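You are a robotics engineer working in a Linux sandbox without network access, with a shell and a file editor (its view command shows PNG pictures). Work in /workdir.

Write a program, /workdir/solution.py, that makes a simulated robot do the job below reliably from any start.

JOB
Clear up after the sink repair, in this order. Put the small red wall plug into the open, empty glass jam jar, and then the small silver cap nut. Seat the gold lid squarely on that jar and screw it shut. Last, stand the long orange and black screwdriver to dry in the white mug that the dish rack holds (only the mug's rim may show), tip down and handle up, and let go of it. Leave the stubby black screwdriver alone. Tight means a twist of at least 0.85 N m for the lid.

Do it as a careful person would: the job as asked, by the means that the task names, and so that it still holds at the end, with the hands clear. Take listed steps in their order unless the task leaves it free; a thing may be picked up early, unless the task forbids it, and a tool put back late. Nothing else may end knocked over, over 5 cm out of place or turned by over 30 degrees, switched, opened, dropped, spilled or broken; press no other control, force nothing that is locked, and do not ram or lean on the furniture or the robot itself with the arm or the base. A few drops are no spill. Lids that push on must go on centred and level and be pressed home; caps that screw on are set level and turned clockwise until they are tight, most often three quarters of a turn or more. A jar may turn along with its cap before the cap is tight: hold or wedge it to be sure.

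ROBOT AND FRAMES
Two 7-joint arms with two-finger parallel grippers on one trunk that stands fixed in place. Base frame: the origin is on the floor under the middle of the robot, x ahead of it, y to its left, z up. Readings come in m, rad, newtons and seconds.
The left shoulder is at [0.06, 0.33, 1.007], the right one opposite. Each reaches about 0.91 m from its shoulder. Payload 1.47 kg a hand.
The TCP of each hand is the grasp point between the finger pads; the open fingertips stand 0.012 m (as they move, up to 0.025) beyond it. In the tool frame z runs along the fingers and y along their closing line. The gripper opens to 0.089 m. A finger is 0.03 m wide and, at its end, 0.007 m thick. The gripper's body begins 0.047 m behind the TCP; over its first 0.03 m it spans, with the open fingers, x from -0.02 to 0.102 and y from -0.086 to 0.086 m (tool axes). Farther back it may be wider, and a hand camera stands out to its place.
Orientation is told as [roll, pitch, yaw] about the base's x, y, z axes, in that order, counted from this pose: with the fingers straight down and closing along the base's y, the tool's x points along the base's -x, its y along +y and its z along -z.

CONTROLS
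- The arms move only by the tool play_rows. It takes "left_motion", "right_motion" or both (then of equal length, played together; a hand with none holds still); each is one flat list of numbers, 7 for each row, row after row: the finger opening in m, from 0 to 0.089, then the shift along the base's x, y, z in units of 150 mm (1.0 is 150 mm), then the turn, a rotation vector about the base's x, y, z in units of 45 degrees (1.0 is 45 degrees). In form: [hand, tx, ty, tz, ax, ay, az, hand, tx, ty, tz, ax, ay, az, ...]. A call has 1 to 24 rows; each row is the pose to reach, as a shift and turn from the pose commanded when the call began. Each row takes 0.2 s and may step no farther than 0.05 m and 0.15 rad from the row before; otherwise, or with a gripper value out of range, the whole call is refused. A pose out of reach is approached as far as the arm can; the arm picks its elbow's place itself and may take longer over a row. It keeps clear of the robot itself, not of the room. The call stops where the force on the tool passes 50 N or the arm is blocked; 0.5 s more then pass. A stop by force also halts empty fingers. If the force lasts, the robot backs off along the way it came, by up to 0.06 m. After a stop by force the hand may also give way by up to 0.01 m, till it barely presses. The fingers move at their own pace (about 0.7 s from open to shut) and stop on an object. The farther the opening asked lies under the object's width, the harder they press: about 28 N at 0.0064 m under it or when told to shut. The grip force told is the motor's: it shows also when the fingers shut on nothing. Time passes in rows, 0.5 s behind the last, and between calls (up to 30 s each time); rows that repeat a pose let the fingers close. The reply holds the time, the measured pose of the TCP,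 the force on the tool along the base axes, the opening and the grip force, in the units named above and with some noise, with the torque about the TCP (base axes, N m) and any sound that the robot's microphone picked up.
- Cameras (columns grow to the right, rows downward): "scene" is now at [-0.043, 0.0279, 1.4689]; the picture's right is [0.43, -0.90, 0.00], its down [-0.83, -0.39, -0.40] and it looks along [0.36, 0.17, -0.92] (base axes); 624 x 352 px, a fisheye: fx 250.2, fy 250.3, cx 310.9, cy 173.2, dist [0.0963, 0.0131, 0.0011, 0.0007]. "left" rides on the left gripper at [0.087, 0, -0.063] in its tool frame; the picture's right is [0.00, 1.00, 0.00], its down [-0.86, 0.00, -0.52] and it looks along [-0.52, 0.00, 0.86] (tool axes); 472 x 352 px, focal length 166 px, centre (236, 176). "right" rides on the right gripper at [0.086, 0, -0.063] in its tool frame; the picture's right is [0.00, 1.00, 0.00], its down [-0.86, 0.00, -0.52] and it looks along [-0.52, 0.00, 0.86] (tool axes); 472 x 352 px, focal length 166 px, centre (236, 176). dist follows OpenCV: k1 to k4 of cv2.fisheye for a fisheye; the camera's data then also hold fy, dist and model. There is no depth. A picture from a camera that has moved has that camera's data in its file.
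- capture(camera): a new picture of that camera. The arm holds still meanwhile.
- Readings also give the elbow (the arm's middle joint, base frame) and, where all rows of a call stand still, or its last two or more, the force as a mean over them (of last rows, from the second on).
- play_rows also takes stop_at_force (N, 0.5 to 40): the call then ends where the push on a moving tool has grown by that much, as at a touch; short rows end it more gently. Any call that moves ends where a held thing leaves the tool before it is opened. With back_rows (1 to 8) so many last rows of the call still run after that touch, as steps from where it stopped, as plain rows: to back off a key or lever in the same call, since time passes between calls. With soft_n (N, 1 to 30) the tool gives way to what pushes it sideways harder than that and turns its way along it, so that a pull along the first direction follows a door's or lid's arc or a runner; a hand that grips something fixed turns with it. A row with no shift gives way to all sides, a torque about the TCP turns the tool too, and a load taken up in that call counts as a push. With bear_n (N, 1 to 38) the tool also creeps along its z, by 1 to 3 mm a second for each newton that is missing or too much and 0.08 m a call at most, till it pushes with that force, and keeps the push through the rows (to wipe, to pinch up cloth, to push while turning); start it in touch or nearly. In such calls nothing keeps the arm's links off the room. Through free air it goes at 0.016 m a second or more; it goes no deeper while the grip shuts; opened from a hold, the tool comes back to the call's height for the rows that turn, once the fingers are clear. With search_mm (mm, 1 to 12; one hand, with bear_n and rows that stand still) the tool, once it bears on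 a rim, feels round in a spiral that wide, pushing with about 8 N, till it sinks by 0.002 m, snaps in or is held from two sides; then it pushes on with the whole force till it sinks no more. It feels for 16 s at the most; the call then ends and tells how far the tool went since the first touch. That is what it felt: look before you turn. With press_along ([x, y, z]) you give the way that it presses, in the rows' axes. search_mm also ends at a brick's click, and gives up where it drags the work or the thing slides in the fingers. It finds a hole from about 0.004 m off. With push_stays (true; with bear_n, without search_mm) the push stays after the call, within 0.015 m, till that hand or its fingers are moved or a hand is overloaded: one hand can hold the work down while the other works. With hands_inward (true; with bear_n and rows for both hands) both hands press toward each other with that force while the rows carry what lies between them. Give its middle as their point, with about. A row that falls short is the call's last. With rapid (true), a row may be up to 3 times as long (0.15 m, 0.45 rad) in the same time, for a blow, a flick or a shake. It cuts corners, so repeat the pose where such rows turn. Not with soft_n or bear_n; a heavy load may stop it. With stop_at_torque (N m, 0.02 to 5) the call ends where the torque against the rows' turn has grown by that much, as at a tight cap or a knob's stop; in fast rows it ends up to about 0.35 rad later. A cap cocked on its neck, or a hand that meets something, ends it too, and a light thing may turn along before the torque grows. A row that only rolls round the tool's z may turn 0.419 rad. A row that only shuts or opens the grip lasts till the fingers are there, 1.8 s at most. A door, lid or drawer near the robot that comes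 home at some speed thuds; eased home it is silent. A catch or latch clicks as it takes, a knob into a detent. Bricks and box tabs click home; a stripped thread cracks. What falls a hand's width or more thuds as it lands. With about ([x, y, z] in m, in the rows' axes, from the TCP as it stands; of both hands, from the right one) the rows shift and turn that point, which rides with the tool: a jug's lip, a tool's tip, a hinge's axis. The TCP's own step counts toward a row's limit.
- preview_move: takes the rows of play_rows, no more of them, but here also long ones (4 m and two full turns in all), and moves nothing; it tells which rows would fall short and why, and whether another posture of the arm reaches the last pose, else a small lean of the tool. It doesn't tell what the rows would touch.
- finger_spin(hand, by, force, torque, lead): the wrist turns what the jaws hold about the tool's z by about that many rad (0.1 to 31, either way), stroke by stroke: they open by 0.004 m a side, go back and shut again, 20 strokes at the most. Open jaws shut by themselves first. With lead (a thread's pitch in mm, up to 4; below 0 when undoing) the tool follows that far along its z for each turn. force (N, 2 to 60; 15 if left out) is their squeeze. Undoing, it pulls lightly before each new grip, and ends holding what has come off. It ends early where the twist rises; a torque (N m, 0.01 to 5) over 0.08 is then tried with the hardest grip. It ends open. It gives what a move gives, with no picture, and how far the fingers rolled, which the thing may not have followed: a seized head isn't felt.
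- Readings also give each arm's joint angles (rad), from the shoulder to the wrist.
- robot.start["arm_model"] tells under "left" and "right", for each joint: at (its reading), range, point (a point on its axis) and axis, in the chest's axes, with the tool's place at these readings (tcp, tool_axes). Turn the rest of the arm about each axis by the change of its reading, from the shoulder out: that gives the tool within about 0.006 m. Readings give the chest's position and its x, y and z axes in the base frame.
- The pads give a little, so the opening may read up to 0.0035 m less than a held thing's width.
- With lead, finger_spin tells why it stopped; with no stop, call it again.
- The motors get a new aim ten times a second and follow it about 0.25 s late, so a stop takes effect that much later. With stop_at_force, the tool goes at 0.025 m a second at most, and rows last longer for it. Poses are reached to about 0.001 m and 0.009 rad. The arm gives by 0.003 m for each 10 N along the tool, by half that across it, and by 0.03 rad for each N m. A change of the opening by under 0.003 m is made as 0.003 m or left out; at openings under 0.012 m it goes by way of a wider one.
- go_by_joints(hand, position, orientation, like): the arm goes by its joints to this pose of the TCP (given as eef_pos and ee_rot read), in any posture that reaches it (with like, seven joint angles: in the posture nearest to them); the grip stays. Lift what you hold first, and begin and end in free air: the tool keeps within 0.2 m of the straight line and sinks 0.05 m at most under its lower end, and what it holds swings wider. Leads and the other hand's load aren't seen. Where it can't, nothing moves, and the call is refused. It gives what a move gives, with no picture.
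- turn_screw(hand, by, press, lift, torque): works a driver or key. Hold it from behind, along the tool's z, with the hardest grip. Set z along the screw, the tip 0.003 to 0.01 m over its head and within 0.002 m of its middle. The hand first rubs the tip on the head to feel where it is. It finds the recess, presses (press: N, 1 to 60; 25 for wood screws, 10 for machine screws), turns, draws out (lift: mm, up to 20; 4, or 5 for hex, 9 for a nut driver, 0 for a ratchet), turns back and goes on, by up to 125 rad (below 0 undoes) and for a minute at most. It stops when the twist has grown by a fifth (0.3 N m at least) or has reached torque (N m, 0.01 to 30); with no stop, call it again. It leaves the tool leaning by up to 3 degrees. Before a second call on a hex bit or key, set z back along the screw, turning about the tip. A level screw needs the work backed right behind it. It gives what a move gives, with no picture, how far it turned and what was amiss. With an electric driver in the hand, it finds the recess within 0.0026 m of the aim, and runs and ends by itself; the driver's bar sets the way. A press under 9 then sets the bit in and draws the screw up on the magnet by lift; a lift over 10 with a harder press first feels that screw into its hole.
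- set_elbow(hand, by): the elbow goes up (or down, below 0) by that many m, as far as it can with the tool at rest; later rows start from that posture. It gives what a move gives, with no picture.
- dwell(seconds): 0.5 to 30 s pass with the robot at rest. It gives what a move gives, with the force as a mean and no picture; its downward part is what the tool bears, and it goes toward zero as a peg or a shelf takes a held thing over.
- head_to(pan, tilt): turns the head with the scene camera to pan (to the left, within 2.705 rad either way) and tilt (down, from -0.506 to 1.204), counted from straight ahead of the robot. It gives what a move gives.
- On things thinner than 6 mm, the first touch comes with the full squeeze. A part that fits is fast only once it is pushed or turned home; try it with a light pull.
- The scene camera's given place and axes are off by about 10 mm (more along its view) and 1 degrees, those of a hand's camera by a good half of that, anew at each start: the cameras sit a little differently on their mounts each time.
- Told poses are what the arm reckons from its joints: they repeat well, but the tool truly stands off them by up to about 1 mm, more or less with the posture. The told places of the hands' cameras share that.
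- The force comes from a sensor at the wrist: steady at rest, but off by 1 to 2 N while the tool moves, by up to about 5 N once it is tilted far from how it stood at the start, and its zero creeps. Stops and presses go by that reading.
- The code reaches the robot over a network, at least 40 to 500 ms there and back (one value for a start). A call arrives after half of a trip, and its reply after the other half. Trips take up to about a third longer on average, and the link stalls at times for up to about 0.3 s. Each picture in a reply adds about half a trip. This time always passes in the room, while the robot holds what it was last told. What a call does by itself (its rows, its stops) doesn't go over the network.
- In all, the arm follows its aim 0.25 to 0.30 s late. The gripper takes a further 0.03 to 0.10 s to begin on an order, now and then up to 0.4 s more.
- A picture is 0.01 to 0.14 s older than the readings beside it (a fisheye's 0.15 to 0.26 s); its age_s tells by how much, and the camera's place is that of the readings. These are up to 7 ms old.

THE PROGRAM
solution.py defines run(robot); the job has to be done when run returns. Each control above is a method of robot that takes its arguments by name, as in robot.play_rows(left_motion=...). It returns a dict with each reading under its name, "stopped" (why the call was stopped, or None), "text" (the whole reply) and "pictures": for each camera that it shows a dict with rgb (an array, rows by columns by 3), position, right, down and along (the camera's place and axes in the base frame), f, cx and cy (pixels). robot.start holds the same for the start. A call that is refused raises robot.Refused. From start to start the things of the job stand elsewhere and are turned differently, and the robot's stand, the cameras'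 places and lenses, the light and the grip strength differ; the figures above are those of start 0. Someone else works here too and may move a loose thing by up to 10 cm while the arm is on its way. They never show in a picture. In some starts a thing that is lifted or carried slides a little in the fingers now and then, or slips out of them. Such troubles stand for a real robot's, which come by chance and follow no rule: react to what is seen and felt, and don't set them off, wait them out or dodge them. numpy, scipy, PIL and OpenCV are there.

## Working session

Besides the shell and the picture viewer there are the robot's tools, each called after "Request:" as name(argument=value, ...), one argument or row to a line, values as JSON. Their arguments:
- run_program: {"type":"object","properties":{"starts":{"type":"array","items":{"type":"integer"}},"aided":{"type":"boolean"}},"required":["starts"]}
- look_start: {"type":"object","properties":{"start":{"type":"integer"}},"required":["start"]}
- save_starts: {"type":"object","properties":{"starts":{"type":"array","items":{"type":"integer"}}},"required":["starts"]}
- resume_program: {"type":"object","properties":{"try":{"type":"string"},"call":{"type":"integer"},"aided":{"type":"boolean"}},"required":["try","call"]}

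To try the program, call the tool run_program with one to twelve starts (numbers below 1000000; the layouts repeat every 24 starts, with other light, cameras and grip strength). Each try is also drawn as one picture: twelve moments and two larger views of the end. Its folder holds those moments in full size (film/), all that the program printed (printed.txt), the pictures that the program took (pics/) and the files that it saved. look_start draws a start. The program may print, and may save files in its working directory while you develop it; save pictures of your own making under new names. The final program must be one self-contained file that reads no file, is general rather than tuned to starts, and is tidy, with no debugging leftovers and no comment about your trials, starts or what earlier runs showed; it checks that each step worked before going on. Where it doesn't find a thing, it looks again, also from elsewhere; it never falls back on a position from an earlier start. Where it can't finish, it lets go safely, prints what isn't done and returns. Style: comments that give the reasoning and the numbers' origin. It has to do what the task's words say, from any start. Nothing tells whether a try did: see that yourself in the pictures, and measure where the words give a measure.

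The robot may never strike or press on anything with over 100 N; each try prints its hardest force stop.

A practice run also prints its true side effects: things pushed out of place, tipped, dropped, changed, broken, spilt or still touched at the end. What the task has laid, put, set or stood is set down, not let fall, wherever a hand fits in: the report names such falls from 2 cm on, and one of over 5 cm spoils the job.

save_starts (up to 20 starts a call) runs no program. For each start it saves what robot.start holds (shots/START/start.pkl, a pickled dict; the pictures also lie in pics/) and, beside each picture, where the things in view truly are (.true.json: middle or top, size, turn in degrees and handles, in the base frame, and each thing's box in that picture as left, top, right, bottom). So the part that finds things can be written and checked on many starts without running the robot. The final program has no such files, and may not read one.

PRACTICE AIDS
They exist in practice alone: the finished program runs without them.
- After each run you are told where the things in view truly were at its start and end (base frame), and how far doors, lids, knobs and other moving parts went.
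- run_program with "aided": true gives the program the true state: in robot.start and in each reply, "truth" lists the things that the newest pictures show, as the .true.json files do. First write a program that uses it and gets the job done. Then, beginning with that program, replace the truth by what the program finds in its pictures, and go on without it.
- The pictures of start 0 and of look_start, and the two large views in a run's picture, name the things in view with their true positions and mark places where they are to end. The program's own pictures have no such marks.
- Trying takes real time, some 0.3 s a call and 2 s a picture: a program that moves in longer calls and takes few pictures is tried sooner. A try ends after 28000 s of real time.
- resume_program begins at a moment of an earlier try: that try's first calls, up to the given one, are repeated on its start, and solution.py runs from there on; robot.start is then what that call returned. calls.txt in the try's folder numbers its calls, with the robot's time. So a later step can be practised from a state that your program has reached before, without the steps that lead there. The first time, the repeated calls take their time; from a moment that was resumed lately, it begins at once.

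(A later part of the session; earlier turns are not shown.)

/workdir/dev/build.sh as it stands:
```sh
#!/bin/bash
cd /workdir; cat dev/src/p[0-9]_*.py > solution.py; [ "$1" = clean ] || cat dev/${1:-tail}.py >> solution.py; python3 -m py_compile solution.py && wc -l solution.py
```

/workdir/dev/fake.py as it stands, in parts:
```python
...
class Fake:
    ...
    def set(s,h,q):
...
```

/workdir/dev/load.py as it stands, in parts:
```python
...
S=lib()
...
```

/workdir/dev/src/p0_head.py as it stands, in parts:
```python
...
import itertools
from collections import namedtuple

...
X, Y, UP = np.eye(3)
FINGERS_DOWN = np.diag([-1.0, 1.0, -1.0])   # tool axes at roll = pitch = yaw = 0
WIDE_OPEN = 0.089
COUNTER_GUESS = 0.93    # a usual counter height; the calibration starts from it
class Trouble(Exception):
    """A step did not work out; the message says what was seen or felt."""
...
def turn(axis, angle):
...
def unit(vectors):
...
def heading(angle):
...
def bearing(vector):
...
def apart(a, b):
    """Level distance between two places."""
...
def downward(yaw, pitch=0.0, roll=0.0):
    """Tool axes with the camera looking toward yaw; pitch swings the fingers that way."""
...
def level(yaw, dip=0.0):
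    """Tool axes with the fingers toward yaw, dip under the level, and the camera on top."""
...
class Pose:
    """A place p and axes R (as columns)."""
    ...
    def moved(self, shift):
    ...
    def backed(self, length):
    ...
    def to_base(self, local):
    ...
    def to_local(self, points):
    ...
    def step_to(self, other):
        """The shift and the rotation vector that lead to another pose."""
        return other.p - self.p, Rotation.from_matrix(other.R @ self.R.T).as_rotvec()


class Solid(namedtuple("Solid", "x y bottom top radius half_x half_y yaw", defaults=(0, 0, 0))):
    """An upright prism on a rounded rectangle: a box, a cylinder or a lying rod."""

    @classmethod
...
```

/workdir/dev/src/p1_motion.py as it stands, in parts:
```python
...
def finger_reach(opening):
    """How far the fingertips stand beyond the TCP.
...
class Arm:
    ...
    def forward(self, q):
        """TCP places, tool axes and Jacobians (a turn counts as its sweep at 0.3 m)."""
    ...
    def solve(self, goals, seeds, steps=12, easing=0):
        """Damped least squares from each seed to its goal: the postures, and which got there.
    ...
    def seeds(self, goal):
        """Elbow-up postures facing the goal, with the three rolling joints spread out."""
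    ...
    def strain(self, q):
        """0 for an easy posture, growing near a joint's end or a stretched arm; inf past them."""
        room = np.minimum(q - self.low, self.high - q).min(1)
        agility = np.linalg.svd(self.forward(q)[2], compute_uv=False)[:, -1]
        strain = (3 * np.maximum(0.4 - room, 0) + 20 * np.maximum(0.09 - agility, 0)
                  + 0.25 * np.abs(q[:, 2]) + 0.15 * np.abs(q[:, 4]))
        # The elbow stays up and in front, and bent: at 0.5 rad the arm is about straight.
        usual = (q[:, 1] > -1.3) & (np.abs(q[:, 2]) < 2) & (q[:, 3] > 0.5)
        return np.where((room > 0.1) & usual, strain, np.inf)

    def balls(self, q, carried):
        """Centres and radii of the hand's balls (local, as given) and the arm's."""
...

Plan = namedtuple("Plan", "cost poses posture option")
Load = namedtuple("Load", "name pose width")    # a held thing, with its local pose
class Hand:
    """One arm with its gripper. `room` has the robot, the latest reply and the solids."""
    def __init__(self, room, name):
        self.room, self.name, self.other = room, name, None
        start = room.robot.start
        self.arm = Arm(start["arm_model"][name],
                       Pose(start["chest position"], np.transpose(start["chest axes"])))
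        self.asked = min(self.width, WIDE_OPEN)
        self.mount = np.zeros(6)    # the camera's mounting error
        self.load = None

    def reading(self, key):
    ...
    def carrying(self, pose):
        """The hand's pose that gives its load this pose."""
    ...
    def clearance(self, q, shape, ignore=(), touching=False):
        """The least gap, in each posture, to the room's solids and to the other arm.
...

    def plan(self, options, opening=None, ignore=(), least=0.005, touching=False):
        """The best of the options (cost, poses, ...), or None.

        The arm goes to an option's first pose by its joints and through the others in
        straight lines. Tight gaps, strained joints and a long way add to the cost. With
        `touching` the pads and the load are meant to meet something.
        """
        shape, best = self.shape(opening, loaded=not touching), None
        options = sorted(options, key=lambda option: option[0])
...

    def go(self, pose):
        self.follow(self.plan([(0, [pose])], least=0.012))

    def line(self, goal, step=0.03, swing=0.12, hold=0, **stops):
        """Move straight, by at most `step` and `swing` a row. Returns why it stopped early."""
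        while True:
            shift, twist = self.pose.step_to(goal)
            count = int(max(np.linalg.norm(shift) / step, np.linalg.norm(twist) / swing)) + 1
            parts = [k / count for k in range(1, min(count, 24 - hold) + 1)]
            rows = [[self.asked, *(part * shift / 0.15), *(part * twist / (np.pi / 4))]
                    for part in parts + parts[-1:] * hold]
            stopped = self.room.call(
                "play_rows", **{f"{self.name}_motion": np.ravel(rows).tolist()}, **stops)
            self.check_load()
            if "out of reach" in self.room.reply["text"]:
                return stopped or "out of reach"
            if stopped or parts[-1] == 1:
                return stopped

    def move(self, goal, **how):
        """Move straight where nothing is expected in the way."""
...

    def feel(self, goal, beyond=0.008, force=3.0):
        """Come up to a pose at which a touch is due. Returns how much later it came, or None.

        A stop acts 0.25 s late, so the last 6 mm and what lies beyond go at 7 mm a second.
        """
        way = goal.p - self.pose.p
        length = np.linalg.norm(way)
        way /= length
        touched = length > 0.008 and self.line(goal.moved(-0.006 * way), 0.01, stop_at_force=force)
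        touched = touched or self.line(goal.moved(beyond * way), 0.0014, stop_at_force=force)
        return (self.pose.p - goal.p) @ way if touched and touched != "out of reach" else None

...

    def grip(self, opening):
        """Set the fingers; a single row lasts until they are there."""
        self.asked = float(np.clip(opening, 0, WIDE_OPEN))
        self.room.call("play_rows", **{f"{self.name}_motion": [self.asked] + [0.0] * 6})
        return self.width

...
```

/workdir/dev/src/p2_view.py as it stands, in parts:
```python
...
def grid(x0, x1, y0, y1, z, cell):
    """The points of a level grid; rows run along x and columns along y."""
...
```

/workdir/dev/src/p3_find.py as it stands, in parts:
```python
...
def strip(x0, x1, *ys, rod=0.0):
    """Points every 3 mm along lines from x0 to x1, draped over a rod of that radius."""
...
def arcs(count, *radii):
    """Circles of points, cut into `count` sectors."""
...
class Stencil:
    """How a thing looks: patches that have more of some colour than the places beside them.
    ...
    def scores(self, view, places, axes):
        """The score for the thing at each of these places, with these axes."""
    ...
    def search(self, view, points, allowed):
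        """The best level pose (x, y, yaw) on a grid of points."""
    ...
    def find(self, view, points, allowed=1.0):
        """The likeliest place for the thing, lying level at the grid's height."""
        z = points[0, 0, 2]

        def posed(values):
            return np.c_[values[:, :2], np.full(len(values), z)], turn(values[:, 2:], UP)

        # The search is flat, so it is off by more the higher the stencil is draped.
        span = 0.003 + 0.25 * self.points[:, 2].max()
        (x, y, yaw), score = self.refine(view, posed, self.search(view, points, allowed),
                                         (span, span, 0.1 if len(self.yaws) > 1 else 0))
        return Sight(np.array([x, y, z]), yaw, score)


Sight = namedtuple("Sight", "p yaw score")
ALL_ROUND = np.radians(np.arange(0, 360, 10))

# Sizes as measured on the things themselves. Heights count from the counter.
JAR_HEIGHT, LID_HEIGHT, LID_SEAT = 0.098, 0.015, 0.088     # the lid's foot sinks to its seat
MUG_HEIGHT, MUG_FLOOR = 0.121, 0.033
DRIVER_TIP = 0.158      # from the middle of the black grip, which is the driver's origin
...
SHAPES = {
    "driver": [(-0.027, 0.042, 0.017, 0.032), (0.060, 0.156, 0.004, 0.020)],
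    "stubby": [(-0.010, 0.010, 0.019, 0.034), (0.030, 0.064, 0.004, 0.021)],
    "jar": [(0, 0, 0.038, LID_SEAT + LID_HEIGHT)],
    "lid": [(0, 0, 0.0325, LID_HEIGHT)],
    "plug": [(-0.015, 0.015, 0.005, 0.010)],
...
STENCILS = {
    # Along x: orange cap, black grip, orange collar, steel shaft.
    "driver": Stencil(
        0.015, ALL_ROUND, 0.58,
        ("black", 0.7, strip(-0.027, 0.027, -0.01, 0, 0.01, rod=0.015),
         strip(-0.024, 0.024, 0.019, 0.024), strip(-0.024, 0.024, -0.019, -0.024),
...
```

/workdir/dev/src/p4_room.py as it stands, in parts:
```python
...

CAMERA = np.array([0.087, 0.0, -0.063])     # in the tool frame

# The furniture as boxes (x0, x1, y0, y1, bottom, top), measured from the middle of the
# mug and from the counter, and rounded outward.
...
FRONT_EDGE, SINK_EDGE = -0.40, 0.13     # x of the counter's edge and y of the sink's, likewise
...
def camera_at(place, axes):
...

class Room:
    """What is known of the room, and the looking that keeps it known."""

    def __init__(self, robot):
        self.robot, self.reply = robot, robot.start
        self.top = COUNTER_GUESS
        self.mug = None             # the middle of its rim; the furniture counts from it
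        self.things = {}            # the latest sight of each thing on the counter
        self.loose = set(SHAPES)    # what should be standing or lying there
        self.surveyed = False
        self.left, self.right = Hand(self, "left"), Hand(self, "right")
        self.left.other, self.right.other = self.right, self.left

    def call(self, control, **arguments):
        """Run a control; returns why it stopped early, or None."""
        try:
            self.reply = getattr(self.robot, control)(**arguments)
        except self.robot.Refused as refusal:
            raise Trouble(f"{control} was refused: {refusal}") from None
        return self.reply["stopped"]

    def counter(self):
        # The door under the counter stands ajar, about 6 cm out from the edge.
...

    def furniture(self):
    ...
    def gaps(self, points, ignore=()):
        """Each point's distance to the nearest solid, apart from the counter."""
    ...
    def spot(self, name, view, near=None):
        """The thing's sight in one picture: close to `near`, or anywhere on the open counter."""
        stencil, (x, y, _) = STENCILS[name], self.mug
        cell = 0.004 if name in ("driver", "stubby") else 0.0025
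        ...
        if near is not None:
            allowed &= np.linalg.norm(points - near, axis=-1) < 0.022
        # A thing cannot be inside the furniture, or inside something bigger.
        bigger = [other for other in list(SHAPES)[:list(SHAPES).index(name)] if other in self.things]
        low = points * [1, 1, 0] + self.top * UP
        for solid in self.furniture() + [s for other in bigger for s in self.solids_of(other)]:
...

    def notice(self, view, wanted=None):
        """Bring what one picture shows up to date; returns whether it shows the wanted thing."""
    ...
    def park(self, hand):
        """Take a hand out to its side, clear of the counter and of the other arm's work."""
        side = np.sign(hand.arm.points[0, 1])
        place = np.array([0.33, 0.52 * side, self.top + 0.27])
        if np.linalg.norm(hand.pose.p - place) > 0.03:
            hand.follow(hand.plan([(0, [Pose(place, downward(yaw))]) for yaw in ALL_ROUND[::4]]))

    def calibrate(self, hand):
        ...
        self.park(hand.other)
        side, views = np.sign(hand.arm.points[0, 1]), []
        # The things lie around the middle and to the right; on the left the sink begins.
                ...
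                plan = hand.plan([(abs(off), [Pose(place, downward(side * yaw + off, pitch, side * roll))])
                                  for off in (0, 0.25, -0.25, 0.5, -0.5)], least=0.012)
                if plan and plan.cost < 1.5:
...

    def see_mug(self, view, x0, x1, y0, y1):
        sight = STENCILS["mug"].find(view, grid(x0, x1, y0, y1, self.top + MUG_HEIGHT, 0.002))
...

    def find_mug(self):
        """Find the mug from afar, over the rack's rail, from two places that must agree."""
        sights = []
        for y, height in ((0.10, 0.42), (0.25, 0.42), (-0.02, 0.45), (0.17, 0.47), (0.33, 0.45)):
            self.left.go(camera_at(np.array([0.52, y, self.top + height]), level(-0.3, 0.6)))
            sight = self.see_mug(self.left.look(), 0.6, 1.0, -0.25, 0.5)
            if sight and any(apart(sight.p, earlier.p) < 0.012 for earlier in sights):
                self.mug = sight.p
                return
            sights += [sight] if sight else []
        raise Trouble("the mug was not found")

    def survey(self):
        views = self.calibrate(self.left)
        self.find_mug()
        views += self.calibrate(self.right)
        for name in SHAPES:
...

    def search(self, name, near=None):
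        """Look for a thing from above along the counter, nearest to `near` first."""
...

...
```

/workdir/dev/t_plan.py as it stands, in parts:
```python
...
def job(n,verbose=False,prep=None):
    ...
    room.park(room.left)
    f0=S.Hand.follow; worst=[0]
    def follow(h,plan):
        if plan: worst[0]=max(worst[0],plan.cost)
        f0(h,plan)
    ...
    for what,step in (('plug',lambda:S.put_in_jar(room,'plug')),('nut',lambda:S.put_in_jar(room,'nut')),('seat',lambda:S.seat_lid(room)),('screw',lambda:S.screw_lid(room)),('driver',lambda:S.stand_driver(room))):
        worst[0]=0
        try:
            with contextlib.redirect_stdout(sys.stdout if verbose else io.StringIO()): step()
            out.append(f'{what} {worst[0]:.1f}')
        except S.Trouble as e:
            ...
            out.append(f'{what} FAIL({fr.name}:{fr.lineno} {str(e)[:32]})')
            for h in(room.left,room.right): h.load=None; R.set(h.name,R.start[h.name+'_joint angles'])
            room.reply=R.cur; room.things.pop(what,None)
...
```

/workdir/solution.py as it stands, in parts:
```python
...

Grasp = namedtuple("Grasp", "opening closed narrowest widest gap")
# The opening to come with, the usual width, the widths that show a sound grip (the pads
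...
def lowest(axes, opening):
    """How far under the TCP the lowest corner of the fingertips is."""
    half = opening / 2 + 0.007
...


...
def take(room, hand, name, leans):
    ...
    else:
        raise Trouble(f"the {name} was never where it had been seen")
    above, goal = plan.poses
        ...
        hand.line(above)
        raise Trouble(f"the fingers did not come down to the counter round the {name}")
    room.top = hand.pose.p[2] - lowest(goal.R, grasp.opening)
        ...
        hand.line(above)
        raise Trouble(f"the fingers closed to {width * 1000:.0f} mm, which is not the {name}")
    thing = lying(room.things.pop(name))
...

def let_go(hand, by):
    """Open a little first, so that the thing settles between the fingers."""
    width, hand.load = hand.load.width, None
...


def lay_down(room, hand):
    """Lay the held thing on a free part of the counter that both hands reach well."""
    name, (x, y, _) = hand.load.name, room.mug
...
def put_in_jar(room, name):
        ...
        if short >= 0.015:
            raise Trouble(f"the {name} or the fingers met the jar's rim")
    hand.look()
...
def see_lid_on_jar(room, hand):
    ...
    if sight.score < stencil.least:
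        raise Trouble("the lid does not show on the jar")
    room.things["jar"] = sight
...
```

View /tmp/p.png

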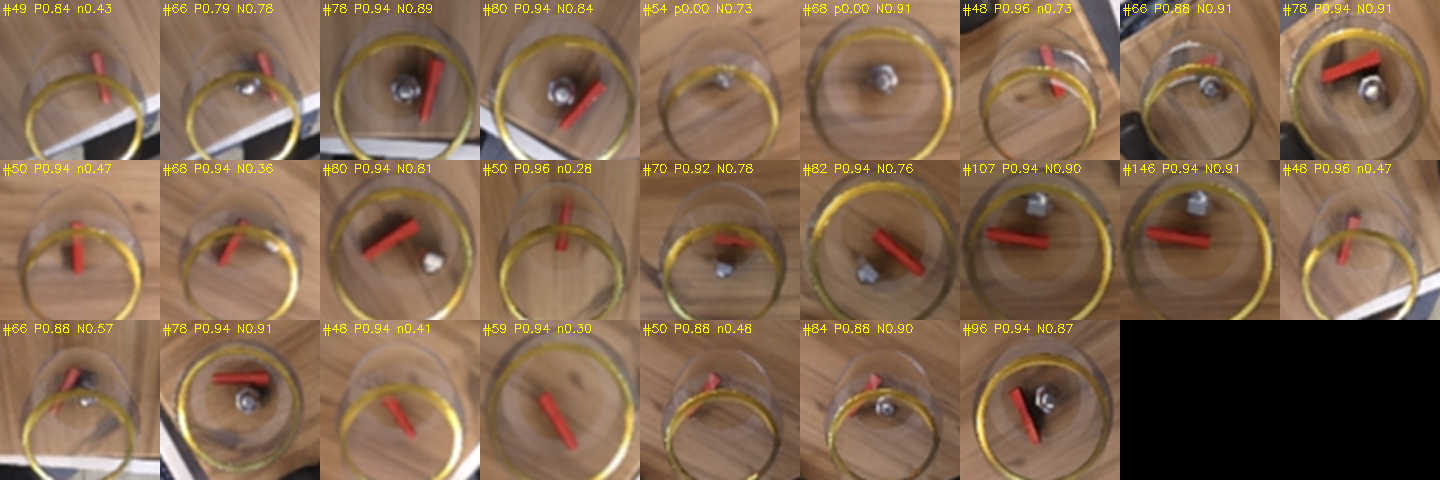

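```bash
cd /workdir/dev; cp -r src src_old1; python3 - <<'EOF'
import re
def sub(path, old, new):
    s=open(path).read(); assert s.count(old)==1,(path,old[:50],s.count(old)); open(path,'w').write(s.replace(old,new))
P0,P1,P3,P4='src/p0_head.py','src/p1_motion.py','src/p3_find.py','src/p4_room.py'
sub(P0,'''        return other.p - self.p, Rotation.from_matrix(other.R @ self.R.T).as_rotvec()
''','''        return other.p - self.p, Rotation.from_matrix(other.R @ self.R.T).as_rotvec()

    def is_near(self, other, length, angle):
        shift, twist = self.step_to(other)
        return np.linalg.norm(shift) < length and np.linalg.norm(twist) < angle
''')
sub(P1,'''                  + 0.25 * np.abs(q[:, 2]) + 0.15 * np.abs(q[:, 4]))
        # The elbow stays up and in front, and bent: at 0.5 rad the arm is about straight.
        usual = (q[:, 1] > -1.3) & (np.abs(q[:, 2]) < 2) & (q[:, 3] > 0.5)
''','''                  + 0.25 * np.abs(q[:, 2]) + 0.15 * np.abs(q[:, 4])
                  + 2 * np.maximum(0.45 - np.abs(q[:, 5]), 0))   # a straight wrist is ambiguous
        # The elbow stays up and in front, and bent: at 0.5 rad the arm is about straight.
        usual = ((np.abs(q[:, 0] - 0.6) < 2.1) & (q[:, 1] > -1.3) & (np.abs(q[:, 2]) < 2)
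                 & (q[:, 3] > 0.5))
''')
sub(P1,'''Plan = namedtuple("Plan", "cost poses posture option")''','''Plan = namedtuple("Plan", "cost poses way option")   # way: the postures up to the first pose''')
sub(P1,'''        self.asked = min(self.width, WIDE_OPEN)
        self.mount = np.zeros(6)    # the camera's mounting error
        self.load = None
''','''        self.shoulder = self.arm.points[0]
        self.side = np.sign(self.shoulder[1])
        self.asked = self.width
        self.mount = np.zeros(6)    # the camera's mounting error
        self.load = None
        self.way_out = []           # poses that lead from a tight place back to free air
''')
s=open(P1).read()
a=s.index('    def plan(self, options'); b=s.index('    def go(self, pose):')
s=s[:a]+'''    def postures_for(self, options, shape, least, ignore, touching, stay):
        """Each posture from which an option can be carried out, as (cost, posture, option)."""
        tries = [(option, seed) for option in options
                 for seed in [self.posture] + ([] if stay else self.arm.seeds(option[1][0]))]
        q, good = self.arm.solve([option[1][0] for option, _ in tries],
                                 [seed for _, seed in tries], easing=0 if stay else 35)
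        good &= np.isfinite(self.arm.strain(q))
        kept, q = [option for (option, _), ok in zip(tries, good) if ok], q[good]
        if not kept:
            return []
        onward, strain, gap = q, np.zeros(len(q)), np.full(len(q), np.inf)
        for k in range(len(kept[0][1])):
            onward, good = self.arm.solve([option[1][k] for option in kept], onward)
            strain = np.maximum(strain, np.where(good, self.arm.strain(onward), np.inf))
            gap = np.minimum(gap, self.clearance(onward, shape, ignore, touching))
        costs = (np.array([option[0] for option in kept]) + strain
                 + np.where(gap > least, 50 * np.maximum(0.025 - gap, 0), np.inf)
                 + np.abs(q - self.posture) @ ([0.06] * 6 + [0.03]))
        return [found for found in zip(costs, q, kept) if np.isfinite(found[0])]

    def plan(self, options, opening=None, least=0.012, ignore=(), touching=False, stay=False):
        """The best of the options (cost, poses, ...), or None.

        The arm goes to an option's first pose by its joints and through the others in
        straight lines. Tight gaps, strained joints and a long way add to the cost. With
        `touching` the pads and the load are meant to meet something. With `stay` the arm
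        keeps its present posture.
        """
        shape, found, room = self.shape(opening, loaded=not touching), [], self.room
        # The hand's own gap needs no posture, so it weeds out options cheaply.
        options = [(cost + room.shake * room.dice.random(), poses, *rest)
                   for cost, poses, *rest in options if least < min(
                       (room.gaps(pose.to_base(shape[:, :3]), ignore) - shape[:, 3]).min()
                       for pose in poses)]
        options.sort(key=lambda option: option[0])
        for first in range(0, len(options), 12):
            if found and found[0][0] <= options[first][0]:
                break
            found += self.postures_for(options[first:first + 12], shape, least, ignore,
                                       touching, stay)
            found.sort(key=lambda each: each[0])
        for _ in range(4):
            if not found:
                break
            cost, posture, option = found[0]
            way = [posture] if stay else self.route(posture)
            if way:
                return Plan(cost, option[1], way, option)
            found = [each for each in found if np.abs(each[1] - posture).max() > 0.5]
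        return None

    def way_is_clear(self, q0, q1, least, bounds):
        """Whether the joints can go straight from q0 to q1, as go_by_joints takes them."""
        q = np.linspace(q0, q1, int(np.abs(q1 - q0).max() / 0.04) + 3)
        tcp = self.arm.forward(q)[0]
        # go_by_joints refuses a way that strays 0.2 m from the line or sinks by 0.05 m.
        strays = np.linalg.norm(tcp - np.linspace(tcp[0], tcp[-1], len(q)), axis=1).max()
        sinks = min(tcp[0, 2], tcp[-1, 2]) - tcp[:, 2].min()
        if strays > 0.16 or sinks > 0.035 or np.any(tcp != np.clip(tcp, *bounds)):
            return False
        gap = self.clearance(q, self.shape())
        # The ends may be tighter than the way between them.
        travelled = np.abs(q - q0).max(1)
        allowed = np.minimum(gap[0] + 0.02 * travelled, gap[-1] + 0.02 * travelled[::-1])
        return bool(np.all(gap >= np.minimum(least, allowed - 0.003)))

    def route(self, goal):
        """The postures by which to reach the goal posture, or None if no way is found."""
        here = self.posture
        ends = self.arm.forward(np.array([here, goal]))[0]
        # A load is carried low and without wide swings where that can be done, so that
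        # it lands on the counter and stays there if it slips.
        carefully = [(0.02, 0.04), (0.012, 0.08)] if self.load else [(0.025, 1.0)]
        for least, leeway in carefully + [(0.012, 1.0)]:
            bounds = ends.min(0) - leeway, ends.max(0) + leeway
            if self.way_is_clear(here, goal, least, bounds):
                return [goal]
            for stops, spread in ((1, 0.15), (1, 0.4), (2, 0.15), (2, 0.4), (3, 0.3), (2, 0.8)):
                line = np.linspace(here, goal, stops + 2)[1:-1]
                bends = self.room.dice.normal(0, spread, (80, 1, 7))
                for bend in sorted(bends, key=np.linalg.norm):
                    way, tcp = [here, *(line + bend), goal], self.arm.forward(line + bend)[0]
                    if (np.all(tcp == np.clip(tcp, *bounds))
                            and np.isfinite(self.arm.strain(line + bend)).all()
                            and self.clearance(line + bend, self.shape()).min() > least + 0.01
                            and all(self.way_is_clear(a, b, least, bounds)
                                    for a, b in zip(way, way[1:]))):
                        return way[1:]
        return None

    def follow(self, plan):
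        """Go to a plan's first pose."""
        if plan is None:
            raise Trouble(f"the {self.name} hand has no room or reach for its next pose")
        for pose, q in zip([*map(self.arm.pose_at, plan.way[:-1]), plan.poses[0]], plan.way):
            angles = Rotation.from_matrix(pose.R @ FINGERS_DOWN).as_euler("xyz")
            stopped = self.room.call("go_by_joints", hand=self.name, position=pose.p.tolist(),
                                     orientation=angles.tolist(), like=q.tolist())
            self.check_load()
            if stopped:
                raise Trouble(f"the {self.name} arm was stopped: {stopped}")

'''+s[s.index('    def line(self, goal'):]
a=s.index('    def feel(self, goal'); b=s.index('    def grip(self, opening)')
s=s[:a]+'''    def feel(self, goal, before=0.006, beyond=0.008, force=3.0):
        """Come up to a pose at which a touch is due. Returns how much later it came, or None.

        A stop acts 0.25 s late, so the stretch round the goal is taken at 7 mm a second.
        """
        length = np.linalg.norm(goal.p - self.pose.p)
        way = (goal.p - self.pose.p) / length
        touched = (length > before + 0.002
                   and self.line(goal.moved(-before * way), 0.01, stop_at_force=force)
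                   or self.line(goal.moved(beyond * way), 0.0014, stop_at_force=force))
        return (self.pose.p - goal.p) @ way if touched and touched != "out of reach" else None

    def withdraw(self):
        """Leave a tight place by the way that was noted on going in."""
        while self.way_out:
            self.line(self.way_out[0], step=0.015)
            self.way_out.pop(0)

    def check_load(self):
        """Fingers that have closed further than on the thing have lost it."""
        if self.load and self.width < 0.6 * self.load.width:
            name, self.load = self.load.name, None
            self.room.lose(name, self.pose.p)
            raise Trouble(f"the {name} slipped out of the fingers")

'''+s[b:]
open(P1,'w').write(s)

sub(P3,'''        return Sight(np.array([x, y, z]), yaw, score)
''','''        return Sight(np.array([x, y, z]), yaw, score)

    def near(self, view, top, place, within):
        """The thing's sight no farther than `within` from a place, or None."""
        (x, y), reach = place[:2], within + self.reach
        points = grid(x - reach, x + reach, y - reach, y + reach, top + self.height, 0.002)
        sight = self.find(view, points, apart(points.T, place).T < within)
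        return sight if sight.score > self.least else None
''')
open(P3,'a').write('''
LID_ON_JAR = Stencil(LID_SEAT + STENCILS["lid"].height, [0.0], 0.55, *STENCILS["lid"].cues)

# In the jar things lean on each other and on the glass, so only a spot of colour is asked for.
IN_JAR = {
    "plug": Stencil(0.008, [0.0], 0.5,
                    ("red", 0.5, *arcs(1, 0.001, 0.003), *arcs(1, 0.010, 0.014))),
    "nut": Stencil(0.010, [0.0], 0.62,
                   ("steel", 0.5, *arcs(1, 0.002, 0.005, 0.007), *arcs(3, 0.012, 0.015))),
}

# Of a driver in the mug, the rack lets only the handle's end show: its cap, with the black
# grip under it and no more orange round it.
HANDLE_END = Stencil(0.0, ALL_ROUND, 0.6, (
    "orange", 0.5, strip(-0.039, -0.030, -0.009, 0, 0.009, rod=0.014),
    strip(-0.018, -0.009, -0.008, 0, 0.008, rod=0.016), strip(-0.039, -0.030, 0.021, 0.025),
    strip(-0.039, -0.030, -0.021, -0.025), strip(-0.062, -0.056, -0.008, 0, 0.008)))
''')

s=open(P4).read()
a=s.index('class Room:'); b=s.index('    def call(self, control')
s=s[:a]+'''class Room:
    """What is known of the room, and the looking that keeps it known."""

    def __init__(self, robot):
        self.robot, self.reply = robot, robot.start
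        self.top = COUNTER_GUESS
        self.mug = None             # the middle of its rim; the furniture counts from it
        self.surveyed = False
        self.stencils = dict(STENCILS)
        self.loose = set(SHAPES)    # what should be standing or lying on the counter
        self.things = {}            # the latest sight of each of those
        self.doubted = {name: [] for name in SHAPES}    # places where it then was not
        self.dropped = {}           # where a thing left the fingers, till it is found again
        self.dice = np.random.default_rng(0)
        self.shake = 0.0            # noise on the options' costs, so that a new try differs
        self.left, self.right = self.hands = Hand(self, "left"), Hand(self, "right")
        self.left.other, self.right.other = self.right, self.left

'''+s[b:]
s=s.replace('stencil, (x, y, _) = STENCILS[name], self.mug','stencil, (x, y, _) = self.stencils[name], self.mug')
s=s.replace('''            allowed &= np.linalg.norm(points - near, axis=-1) < 0.022
''','''            allowed &= np.linalg.norm(points - near, axis=-1) < 0.022
        # What has twice turned out not to be the thing only looks like it.
        allowed &= sum(apart(points.T, place).T < 0.02 for place in self.doubted[name]) < 2
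''')
s=s.replace('''        side = np.sign(hand.arm.points[0, 1])
        place = np.array([0.33, 0.52 * side, self.top + 0.27])
        if np.linalg.norm(hand.pose.p - place) > 0.03:
            hand.follow(hand.plan([(0, [Pose(place, downward(yaw))]) for yaw in ALL_ROUND[::4]]))
''','''        place = np.array([0.33, 0.52 * hand.side, self.top + 0.27])
        if np.linalg.norm(hand.pose.p - place) > 0.03:
            hand.follow(hand.plan([(0, [Pose(place, downward(yaw))]) for yaw in ALL_ROUND[::4]]))
''')
s=s.replace("side, views = np.sign(hand.arm.points[0, 1]), []","side, views = hand.side, []")
s=s.replace("for off in (0, 0.25, -0.25, 0.5, -0.5)], least=0.012)","for off in (0, 0.25, -0.25, 0.5, -0.5)])")
a=s.index('    def see_mug('); b=s.index('    def survey(self)')
s=s[:a]+'''    def find_mug(self):
        """Find the mug from afar, over the rack's rail, from two places that must agree."""
        hand, sights = self.left, []
        for y, height in ((0.10, 0.42), (0.25, 0.42), (-0.02, 0.45), (0.17, 0.47), (0.33, 0.45)):
            pose = camera_at(np.array([0.52, y, self.top + height]), level(-0.3, 0.6))
            hand.follow(hand.plan([(0, [pose])]))
            sight = STENCILS["mug"].find(
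                hand.look(), grid(0.6, 1.0, -0.25, 0.5, self.top + MUG_HEIGHT, 0.002))
            if sight.score > STENCILS["mug"].least:
                if any(apart(sight.p, earlier.p) < 0.012 for earlier in sights):
                    self.mug = sight.p
                    return
                sights.append(sight)
        raise Trouble("the mug was not found")

'''+s[b:]
a=s.index('    def search(self, name')
s=s[:a]+'''    def look_down(self, place, height):
        """A picture from straight over a place, as (hand, view), or None if out of reach."""
        # A hand with a load does the looking itself rather than wait beyond the counter.
        for hand in ([hand for hand in self.hands if hand.load]
                     or sorted(self.hands, key=lambda hand: apart(hand.pose.p, place))):
            if apart(hand.shoulder, place) < REACH_DOWN:
                self.park(hand.other)
                # At a pitch of -0.5 the camera looks straight down.
                plan = hand.plan([(pitch + 0.5, [camera_at(
                    np.array([*place[:2], self.top + height]), downward(yaw, pitch))])
                    for yaw in ALL_ROUND[::3] for pitch in (-0.5, -0.25, 0)], least=0.015)
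                if plan:
                    hand.follow(plan)
                    return hand, hand.look()
        return None

    def where(self, name):
        """The thing's sight. If none is known, search the counter from its last place outward."""
        if name in self.things:
            return self.things[name]
        x, y, _ = self.mug
        last = self.dropped.get(name, ([(x - 0.25, y - 0.25)] + self.doubted[name])[-1])
        spots = [(min(last[0], x - 0.17), last[1])] + [
            (x + dx, y + dy) for dx in (-0.21, -0.33) for dy in (0, -0.16, -0.32, -0.48, -0.64)]
        for place in sorted(spots, key=lambda place: apart(place, last)):
            looked = self.look_down(place, 0.32)
            if looked and self.notice(looked[1], name):
                self.dropped.pop(name, None)
                return self.things[name]
        self.doubted[name] = []
        raise Trouble(f"the {name} was not found")

    def doubt(self, name):
        """Forget a place at which the thing has turned out not to be."""
        self.doubted[name].append(self.things.pop(name).p)

    def lose(self, name, place):
        self.loose.add(name)
        self.dropped[name] = place
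'''
s=s.replace('''CAMERA = np.array([0.087, 0.0, -0.063])     # in the tool frame
''','''CAMERA = np.array([0.087, 0.0, -0.063])     # in the tool frame
REACH_DOWN = 0.76       # the arm's 0.91 m, less what a hand that points down takes away
''')
open(P4,'w').write(s)
EOF
cat > src/p5_job.py <<'EOF'

# ---------------------------------------------------------------- taking and laying

Grasp = namedtuple("Grasp", "opening closed narrowest widest gap")
# The opening to come with, the usual width, the widths that show a sound grip (the pads
# give up to 3.5 mm), and how far over the counter the fingertips close.
GRASPS = {"plug": Grasp(0.020, 0.009, 0.005, 0.012, 0.0012),
          "nut": Grasp(0.040, 0.018, 0.012, 0.022, 0.002),
          "lid": Grasp(0.086, 0.065, 0.061, 0.068, 0.0015),
          "driver": Grasp(0.058, 0.034, 0.026, 0.038, 0.002)}
STANDOFF = 0.085        # from here the camera shows the thing large and clear of the fingers


def leans(yaws, pitches, rolls=(0,), best_pitch=0.0):
    """All mixes as (cost, yaw, pitch, roll). A roll lifts one finger, so it costs more."""
    return [(2 * abs(pitch - best_pitch) + 3 * abs(roll), yaw, pitch, roll)
            for yaw, pitch, roll in itertools.product(yaws, pitches, rolls)]


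# Yaws count from the thing's own. A lean lets the hand keep clear of what stands close by.
ROLLS = (0, 0.2, -0.2, 0.4, -0.4)
LEANS = {"plug": leans((0, np.pi), (0, 0.15, -0.15, 0.3, -0.3, 0.45, -0.45), (0, 0.1, -0.1, 0.2, -0.2)),
         "nut": leans(ALL_ROUND[::3], (0, 0.15, -0.15, 0.3, -0.3, 0.45, -0.45)),
         "lid": leans(ALL_ROUND[::3], (0, 0.2, -0.2, 0.4, -0.4)),
         "driver": leans((0, np.pi), (0, 0.2, -0.2, 0.4, -0.4, 0.6, -0.6), ROLLS)}


def lowest(axes, opening):
    """How far under the TCP the lowest corner of the fingertips is."""
    half = opening / 2 + 0.007
    return abs(axes[2, 0]) * 0.015 + abs(axes[2, 1]) * half - axes[2, 2] * finger_reach(opening)


def approach(room, hand, name, options, opening=None, least=0.005):
    """Go to where a move toward a thing begins; `options` makes the moves from its sight.

    The thing may have been moved, so a plan is only returned once a new picture from its
    first pose bears it out. None if this hand has no room or reach.
    """
    how = dict(opening=opening, least=least, ignore=[name], touching=True)
    for _ in range(6):
        sight = room.where(name)
        room.park(hand.other)
        plan = hand.plan(options(sight), **how)
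        if plan is None:
            return None
        hand.follow(plan)
        if opening:
            hand.grip(opening)
        if not room.notice(hand.look(), name):
            room.doubt(name)
            continue
        plan = hand.plan([option for option in options(room.things[name])
                          if hand.pose.is_near(option[1][0], 0.02, 0.14)], stay=True, **how)
        if plan:
            return plan
    raise Trouble(f"the {name} was never where it had been seen")


def take(room, hand, name, ways):
    """Pick a thing off the counter in one of these ways. False if none suits this hand."""
    grasp = GRASPS[name]

    def options(sight):
        for cost, yaw, pitch, roll in ways:
            axes = downward(sight.yaw + yaw, pitch, roll)
            z = room.top + grasp.gap + max(lowest(axes, grasp.opening), lowest(axes, grasp.closed))
            # The fingers' line runs through the thing's middle. Leaning pads reach a thing
            # as short as the nut only with their low corner.
            aim = sight.p + (0.02 * axes[2, 0] * axes[:, 0] if name == "nut" else 0)
            pose = Pose(aim + axes[:, 2] * (z - aim[2]) / axes[2, 2], axes)
            yield cost, [pose.backed(STANDOFF), pose]

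    plan = approach(room, hand, name, options, grasp.opening, 0.003)
    if plan is None:
        return False
    above, goal = plan.poses
    hand.move(above)
    hand.way_out = [above]
    # The counter's touch gives the height more finely than the pictures do.
    slack = goal.p[2] - room.top - lowest(goal.R, grasp.opening)
    late = hand.feel(goal.moved(-slack * UP))
    if late is None or late < -0.0055:
        raise Trouble(f"the fingers did not come down to the counter round the {name}")
    top = hand.pose.p[2] - lowest(goal.R, grasp.opening)
    if goal.R[2, 2] < -0.98:    # the fingertips' model is exact only for an upright hand
        room.top = top
    hand.move(Pose([*goal.p[:2], hand.pose.p[2] + slack], goal.R))
    width = hand.grip(0)
    if not grasp.narrowest < width < grasp.widest:
        hand.grip(grasp.opening)
        room.doubt(name)
        raise Trouble(f"the fingers closed to {width * 1000:.0f} mm, which is not the {name}")
    sight = room.things.pop(name)
    # The fingers centre it along their closing line.
    middle = hand.pose.to_local([*sight.p[:2], top + STENCILS[name].height]) * [1, 0, 1]
    hand.load = Load(name, Pose(middle, hand.pose.R.T @ turn(UP, sight.yaw)), width)
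    room.loose.discard(name)
    room.dropped.pop(name, None)
    hand.withdraw()
    return True


def let_go(hand, by):
    """Open a little first, so that the thing settles between the fingers."""
    width, hand.load = hand.load.width, None
    hand.grip(width + 0.005)
    if by > 0.005:
        hand.grip(width + by)


def lay_down(room, hand):
    """Lay the held thing on a free part of the counter that both hands reach well."""
    name, (x, y, _) = hand.load.name, room.mug
    grasp, options = GRASPS[name], []
    for dx, dy, yaw in itertools.product((-0.32, -0.27, -0.22), np.arange(-0.4, 0.07, 0.04),
                                         ALL_ROUND[::3]):
        thing = Pose([x + dx, y + dy, room.top + STENCILS[name].height], turn(UP, yaw))
        outline = np.concatenate([thing.to_base(strip(a, b, 0)) for a, b, _, _ in SHAPES[name]])
        free = min(room.gaps(outline).min(), outline[:, 0].min() - x - FRONT_EDGE,
                   y + SINK_EDGE - outline[:, 1].max()) - SHAPES[name][0][2]
        # The driver is for the left hand, which takes it best with the tip away.
        cost = (3 * abs(thing.p[1] - 0.1) + 0.5 * (1 - np.cos(yaw)) if name == "driver"
                else 3 * abs(thing.p[1]))
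        if free > 0.015:
            pose = hand.carrying(thing)
            options.append((cost + 20 * max(0.06 - free, 0), [pose.moved(0.06 * UP), pose], thing))
    room.park(hand.other)
    plan = hand.plan(options, grasp.opening, 0.005, touching=True)
    hand.follow(plan)
    hand.way_out = [plan.poses[0]]
    # A thing that has slid in the fingers touches down early, by less than a pad's length.
    if hand.feel(plan.poses[1], before=0.02, beyond=0.012) is None:
        raise Trouble(f"the {name} did not touch down on the counter")
    let_go(hand, grasp.opening - grasp.closed)
    thing = plan.option[2]
    room.things[name] = Sight(thing.p, bearing(thing.R[:, 0]), 1.0)
    room.loose.add(name)
    room.doubted[name] = []
    hand.way_out = [hand.pose.backed(STANDOFF)]
    hand.withdraw()


def fetch(room, name, options):
    """Bring a thing over the jar. Returns the hand, and its plan from among the options.

    If no one hand reaches both places, the thing is handed on by way of the counter.
    """
    for _ in range(3):
        hand = next((hand for hand in room.hands if hand.load), None)
        if hand is None:
            places = room.where("jar").p, room.where(name).p
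            hands = sorted(room.hands, key=lambda h: max(apart(h.shoulder, p) for p in places))
            hand = next((hand for hand in hands if take(room, hand, name, LEANS[name])), None)
        if hand is None:
            raise Trouble(f"neither hand has room to take the {name}")
        plan = approach(room, hand, "jar", partial(options, hand))
        if plan:
            return hand, plan
        lay_down(room, hand)
    raise Trouble(f"neither hand can bring the {name} to the jar")


# ---------------------------------------------------------------- into the jar

def in_jar(room, name):
    """Whether the thing shows on the jar's floor, all of which is seen through the mouth."""
    for height in (0.24, 0.21, 0.27):
        looked = room.look_down(room.where("jar").p, height)
        if looked and not room.notice(looked[1], "jar"):
            room.doubt("jar")
        elif looked and IN_JAR[name].near(looked[1], room.top, room.things["jar"].p, 0.028):
            room.loose.discard(name)
            return True
    return False


def jar_round_fingers(room, hand):
    """Whether the near third of the jar's collar shows in front of the fingers."""
    view, jar = hand.look(np.inf), STENCILS["jar"]
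    facing = bearing(view.pose.p - room.things["jar"].p) - np.pi / 3
    arc = Stencil(jar.height, [facing], jar.least, jar.cues[0])
    return arc.near(view, room.top, room.things["jar"].p, 0.008) is not None


def put_in_jar(room, name):
    def options(hand, jar):
        # The fingers thicken toward the hand. They touch the 54 mm mouth with the TCP 80 mm
        # over the counter at an opening of 12 mm, and 86 mm over it at 20 mm. This leaves
        # room to open by 5 mm, and 4 mm of height for being off centre.
        height = 0.071 + 0.78 * (hand.width + 0.005) + 0.004
        for cost, yaw, pitch, _ in leans(ALL_ROUND[::3], (0, 0.1, -0.1, 0.2, -0.2)):
            mouth = Pose([*jar.p[:2], room.top + JAR_HEIGHT], downward(yaw, pitch))
            low = mouth.backed(height - JAR_HEIGHT + 0.02 * abs(pitch))
            yield cost, [low.backed(0.1), low.backed(0.06), low]

    if name in room.dropped and in_jar(room, name):
        return
    hand, plan = fetch(room, name, options)
    look, above, low = plan.poses
    hand.move(above)
    hand.way_out = [look]
    if hand.line(low, 0.004, stop_at_force=2.5):
        # Within 15 mm of the end the thing is well inside, and only the fingers rub.
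        if np.linalg.norm(hand.pose.p - low.p) > 0.015:
            raise Trouble(f"the {name} or the fingers met the jar's rim")
        hand.move(hand.pose.backed(0.004))
    if not jar_round_fingers(room, hand):
        raise Trouble("the jar is not round the fingers")
    load = hand.load
    let_go(hand, 0.005)
    if hand.grip(0) > 0.6 * load.width:
        hand.load = load
        raise Trouble(f"the {name} did not leave the fingers")
    hand.withdraw()
    if not in_jar(room, name):
        room.lose(name, low.p)
        raise Trouble(f"the {name} does not show in the jar")


# ---------------------------------------------------------------- the lid

LID_TOP = LID_SEAT + LID_HEIGHT


def jar_hangs_on(hand, lid_only):
    """Lift the lid and weigh it. On its seat it catches and, after 6 mm, takes up the 2 N jar."""
    hand.move(hand.pose.moved(0.012 * UP), step=0.004, hold=3)
    return hand.reading("force")[2] < lid_only - 1.0


def lower_lid(hand, seated):
    """Bring the held lid down on its seat, by light touches: a push would tilt it in the pads."""
    hand.move(seated.moved(0.028 * UP))
    hand.move(seated.moved(0.028 * UP), hold=3)
    hand.way_out = [seated.moved(0.06 * UP)]
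    lid_only, ahead = hand.reading("force")[2], bearing(seated.R[:, 0])
    # The lid has some 1.5 mm of play round the neck, about as much as the aim may be off.
    for off in [0 * X] + [0.002 * heading(ahead + k * np.pi / 3) for k in (0, 3, 1, 4, 2, 5)]:
        aim = seated.moved(off)
        hand.move(Pose([*aim.p[:2], hand.pose.p[2]], aim.R))
        late = hand.feel(aim, before=0.04, beyond=0.005)
        if late is None:
            raise Trouble("the lid came down on nothing")
        # On the rim it touches 10 mm early, but so does a seated lid that slid in the fingers.
        if late > -0.003:
            return
        touch = hand.pose
        if jar_hangs_on(hand, lid_only):
            hand.feel(touch, before=0.02)
            return
    raise Trouble("the lid did not go down over the jar's neck")


def lid_is_seated(room):
    """Look for the lid on the jar and feel its height. One that sits high is taken off again."""
    looked = room.look_down(room.things["jar"].p, 0.24)
    sight = looked and LID_ON_JAR.near(looked[1], room.top, room.things["jar"].p, 0.03)
    if not sight:
        return False
    # Fingertips 40 mm apart touch near the lid's edge, so they find a high side too.
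    hand, feeler = looked[0], 0.04
    tops = [Pose([*sight.p[:2], room.top + LID_TOP + finger_reach(feeler)], downward(yaw))
            for yaw in ALL_ROUND[::3]]
    hand.grip(feeler)
    plan = hand.plan([(0, [top.moved(0.04 * UP), top]) for top in tops], WIDE_OPEN, 0.005, ["jar"])
    hand.follow(plan)
    above, top = plan.poses
    hand.way_out = [above]
    late = hand.feel(top, before=0.02)
    hand.withdraw()
    if late is None:
        return False
    room.loose.discard("lid")
    if late > -0.002:
        room.stencils["jar"] = LID_ON_JAR
        room.things["jar"] = sight
        return True
    grasp = GRASPS["lid"]
    hand.grip(grasp.opening)
    hand.way_out = [above]
    hand.move(top.moved((-late - 0.012) * UP), step=0.01, stop_at_force=3)
    width = hand.grip(0)
    if not grasp.narrowest < width < grasp.widest:
        hand.grip(grasp.opening)
        room.lose("lid", sight.p)
        raise Trouble("the lid sits askew on the jar and could not be taken")
    middle = (finger_reach(width) + LID_HEIGHT - STENCILS["lid"].height - 0.012) * UP
    hand.load = Load("lid", Pose(middle, hand.pose.R.T), width)
    room.dropped.pop("lid", None)
    hand.withdraw()
    lay_down(room, hand)
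    raise Trouble("the lid sat high on the jar")


def seat_lid(room):
    def options(hand, jar):
        for yaw in ALL_ROUND[::3]:
            seated = hand.carrying(Pose([*jar.p[:2], room.top + LID_ON_JAR.height], turn(UP, yaw)))
            # Standing back from the jar, the camera sees its collar past the lid.
            look = seated.moved(0.06 * UP - 0.06 * heading(bearing(seated.R[:, 0])))
            yield 0, [look, seated.moved(0.028 * UP), seated]

    if "lid" in room.dropped and "jar" in room.things and lid_is_seated(room):
        return
    hand, plan = fetch(room, "lid", options)
    lower_lid(hand, plan.poses[-1])
    let_go(hand, 0.02)
    room.lose("lid", hand.pose.p)
    hand.withdraw()
    if not lid_is_seated(room):
        raise Trouble("the lid does not show on the jar")


TIGHT = 0.85            # N m, as the job says
TWIST_AIM = 1.0         # leaves room for the torque reading's error


def hold_jar(room):
    """Grip the jar's body from the side, under the lid; returns the hand."""
    jar = room.things["jar"].p
    for hand in room.hands:
        room.park(hand.other)
        options = []
        for yaw, dip in itertools.product(np.arange(-1.7, 0.4, 0.15), (0.03, 0.12)):
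            # At 58 mm the level hand clears the counter and stays under the jar's shoulder.
            hold = Pose([*jar[:2], room.top + 0.058], level(hand.side * yaw, dip)).backed(0.005)
            options.append((2 * dip, [hold.backed(0.07).moved(0.06 * UP), hold.backed(0.07), hold]))
        hand.grip(WIDE_OPEN)
        plan = hand.plan(options, WIDE_OPEN, 0.005, ["jar"])
        if plan:
            high, beside, hold = plan.poses
            hand.follow(plan)
            hand.way_out = [high]
            hand.move(beside, stop_at_force=5)
            hand.way_out = [beside, high]
            hand.move(hold, step=0.01, stop_at_force=3)
            if not 0.07 < hand.grip(0) < 0.079:
                raise Trouble("the fingers did not close on the jar")
            return hand
    raise Trouble("neither hand has room to hold the jar")


def twist_lid(hand, first, last):
    """Turn the lid clockwise in strokes between two poses; returns the greatest twist."""
    sweep, best, stalled = np.linalg.norm(first.step_to(last)[1]), 0.0, 0
    # Three full turns are more than any jam jar's thread has.
    for _ in range(int(6 * np.pi / sweep)):
        hand.move(first, step=0.01, swing=0.3)
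        hand.move(first)
        zero, turned, before = hand.reading("moment")[2], 0.0, best
        if not GRASPS["lid"].narrowest < hand.grip(0) < GRASPS["lid"].widest:
            raise Trouble("the fingers did not close on the lid")
        while turned < sweep - 0.01 and best < TWIST_AIM:
            # Once the lid bites, the twist grows by up to 0.2 N m in 0.06 rad. The push keeps
            # the lid on its thread; where the grips slip, more of it makes the counter help.
            turned = min(sweep, turned + (0.3 if best < 0.15 else 0.06))
            hand.line(Pose(hand.pose.p, turn(UP, -turned) @ first.R), swing=0.08, hold=2,
                      bear_n=4 + 4 * min(stalled, 2))
            best = max(best, hand.reading("moment")[2] - zero)
        hand.grip(GRASPS["lid"].opening - 0.004)
        stalled += best > 0.5 and best < before + 0.15
        if best >= TWIST_AIM or stalled > 4:
            break
    return best


def screw_lid(room):
    looked = room.look_down(room.where("jar").p, 0.24)
    if looked and not room.notice(looked[1], "jar"):
        room.doubt("jar")
        room.where("jar")
    try:
        holder = hold_jar(room)
        hand, jar, grasp = holder.other, room.things["jar"].p, GRASPS["lid"]
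        # The pads cover the lid down to 1.5 mm over its foot. The camera is best kept on the
        # side away from the holding hand.
        z, away = room.top + LID_SEAT + 0.0015 + finger_reach(grasp.closed), bearing(-holder.pose.R[:, 2])
        hand.grip(grasp.opening - 0.004)
        plan = hand.plan([
            (1 - half, [Pose([*jar[:2], z + 0.08], downward(yaw + half))]
             + [Pose([*jar[:2], z], downward(yaw + part * half)) for part in (1, 0.5, 0, -0.5, -1)])
            for yaw in away + np.array([0, 0.3, -0.3, 0.6, -0.6])
            for half in (0.75, 0.6, 0.45, 0.3)], grasp.closed, 0.004, ["jar"])
        hand.follow(plan)
        # The holding fingers have centred the jar between them.
        sight = LID_ON_JAR.near(hand.look(room.top + LID_TOP), room.top, jar, 0.02)
        if not sight:
            raise Trouble("the lid does not show on the held jar")
        room.things["jar"] = sight
        first, last = (plan.poses[k].moved((sight.p - jar) * [1, 1, 0]) for k in (1, -1))
        hand.move(first.moved(0.03 * UP))
        hand.way_out = [Pose(first.p + 0.08 * UP, plan.poses[3].R)]
        twist = twist_lid(hand, first, last)
    finally:
        # The upper hand leaves first, and the jar is let go before its holder backs away.
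        for hand in sorted(room.hands, key=lambda hand: hand.pose.R[2, 2]):
            if hand.way_out:
                hand.grip(WIDE_OPEN)
                hand.withdraw()
                room.park(hand)
    if twist < TIGHT + 0.04:
        raise Trouble(f"the lid's twist only came to {twist:.2f} N m")
    print(f"The lid was tightened with {twist:.2f} N m.")


# ---------------------------------------------------------------- the screwdriver

# The handle is the heavy end, so the driver has to lean on something. It is set down
# leaning 13 degrees toward the rack's front rail, which runs 53 mm before the mug's middle,
# and a little along it, so that it settles between the rail and the mug's rim.
DRIVER_DOWN = unit(np.array([0.21, 0.10, -1.0]))
DRIVER_FOOT = np.array([-0.009, -0.010, MUG_FLOOR - MUG_HEIGHT])    # from the rim's middle


def look_at_mug(room, back):
    """A picture from over the rack's rail, about `back` before the mug."""
    hand = room.left
    room.park(hand.other)
    hand.follow(hand.plan([
        (5 * abs(more) + abs(yaw + 0.4), [camera_at(np.array(
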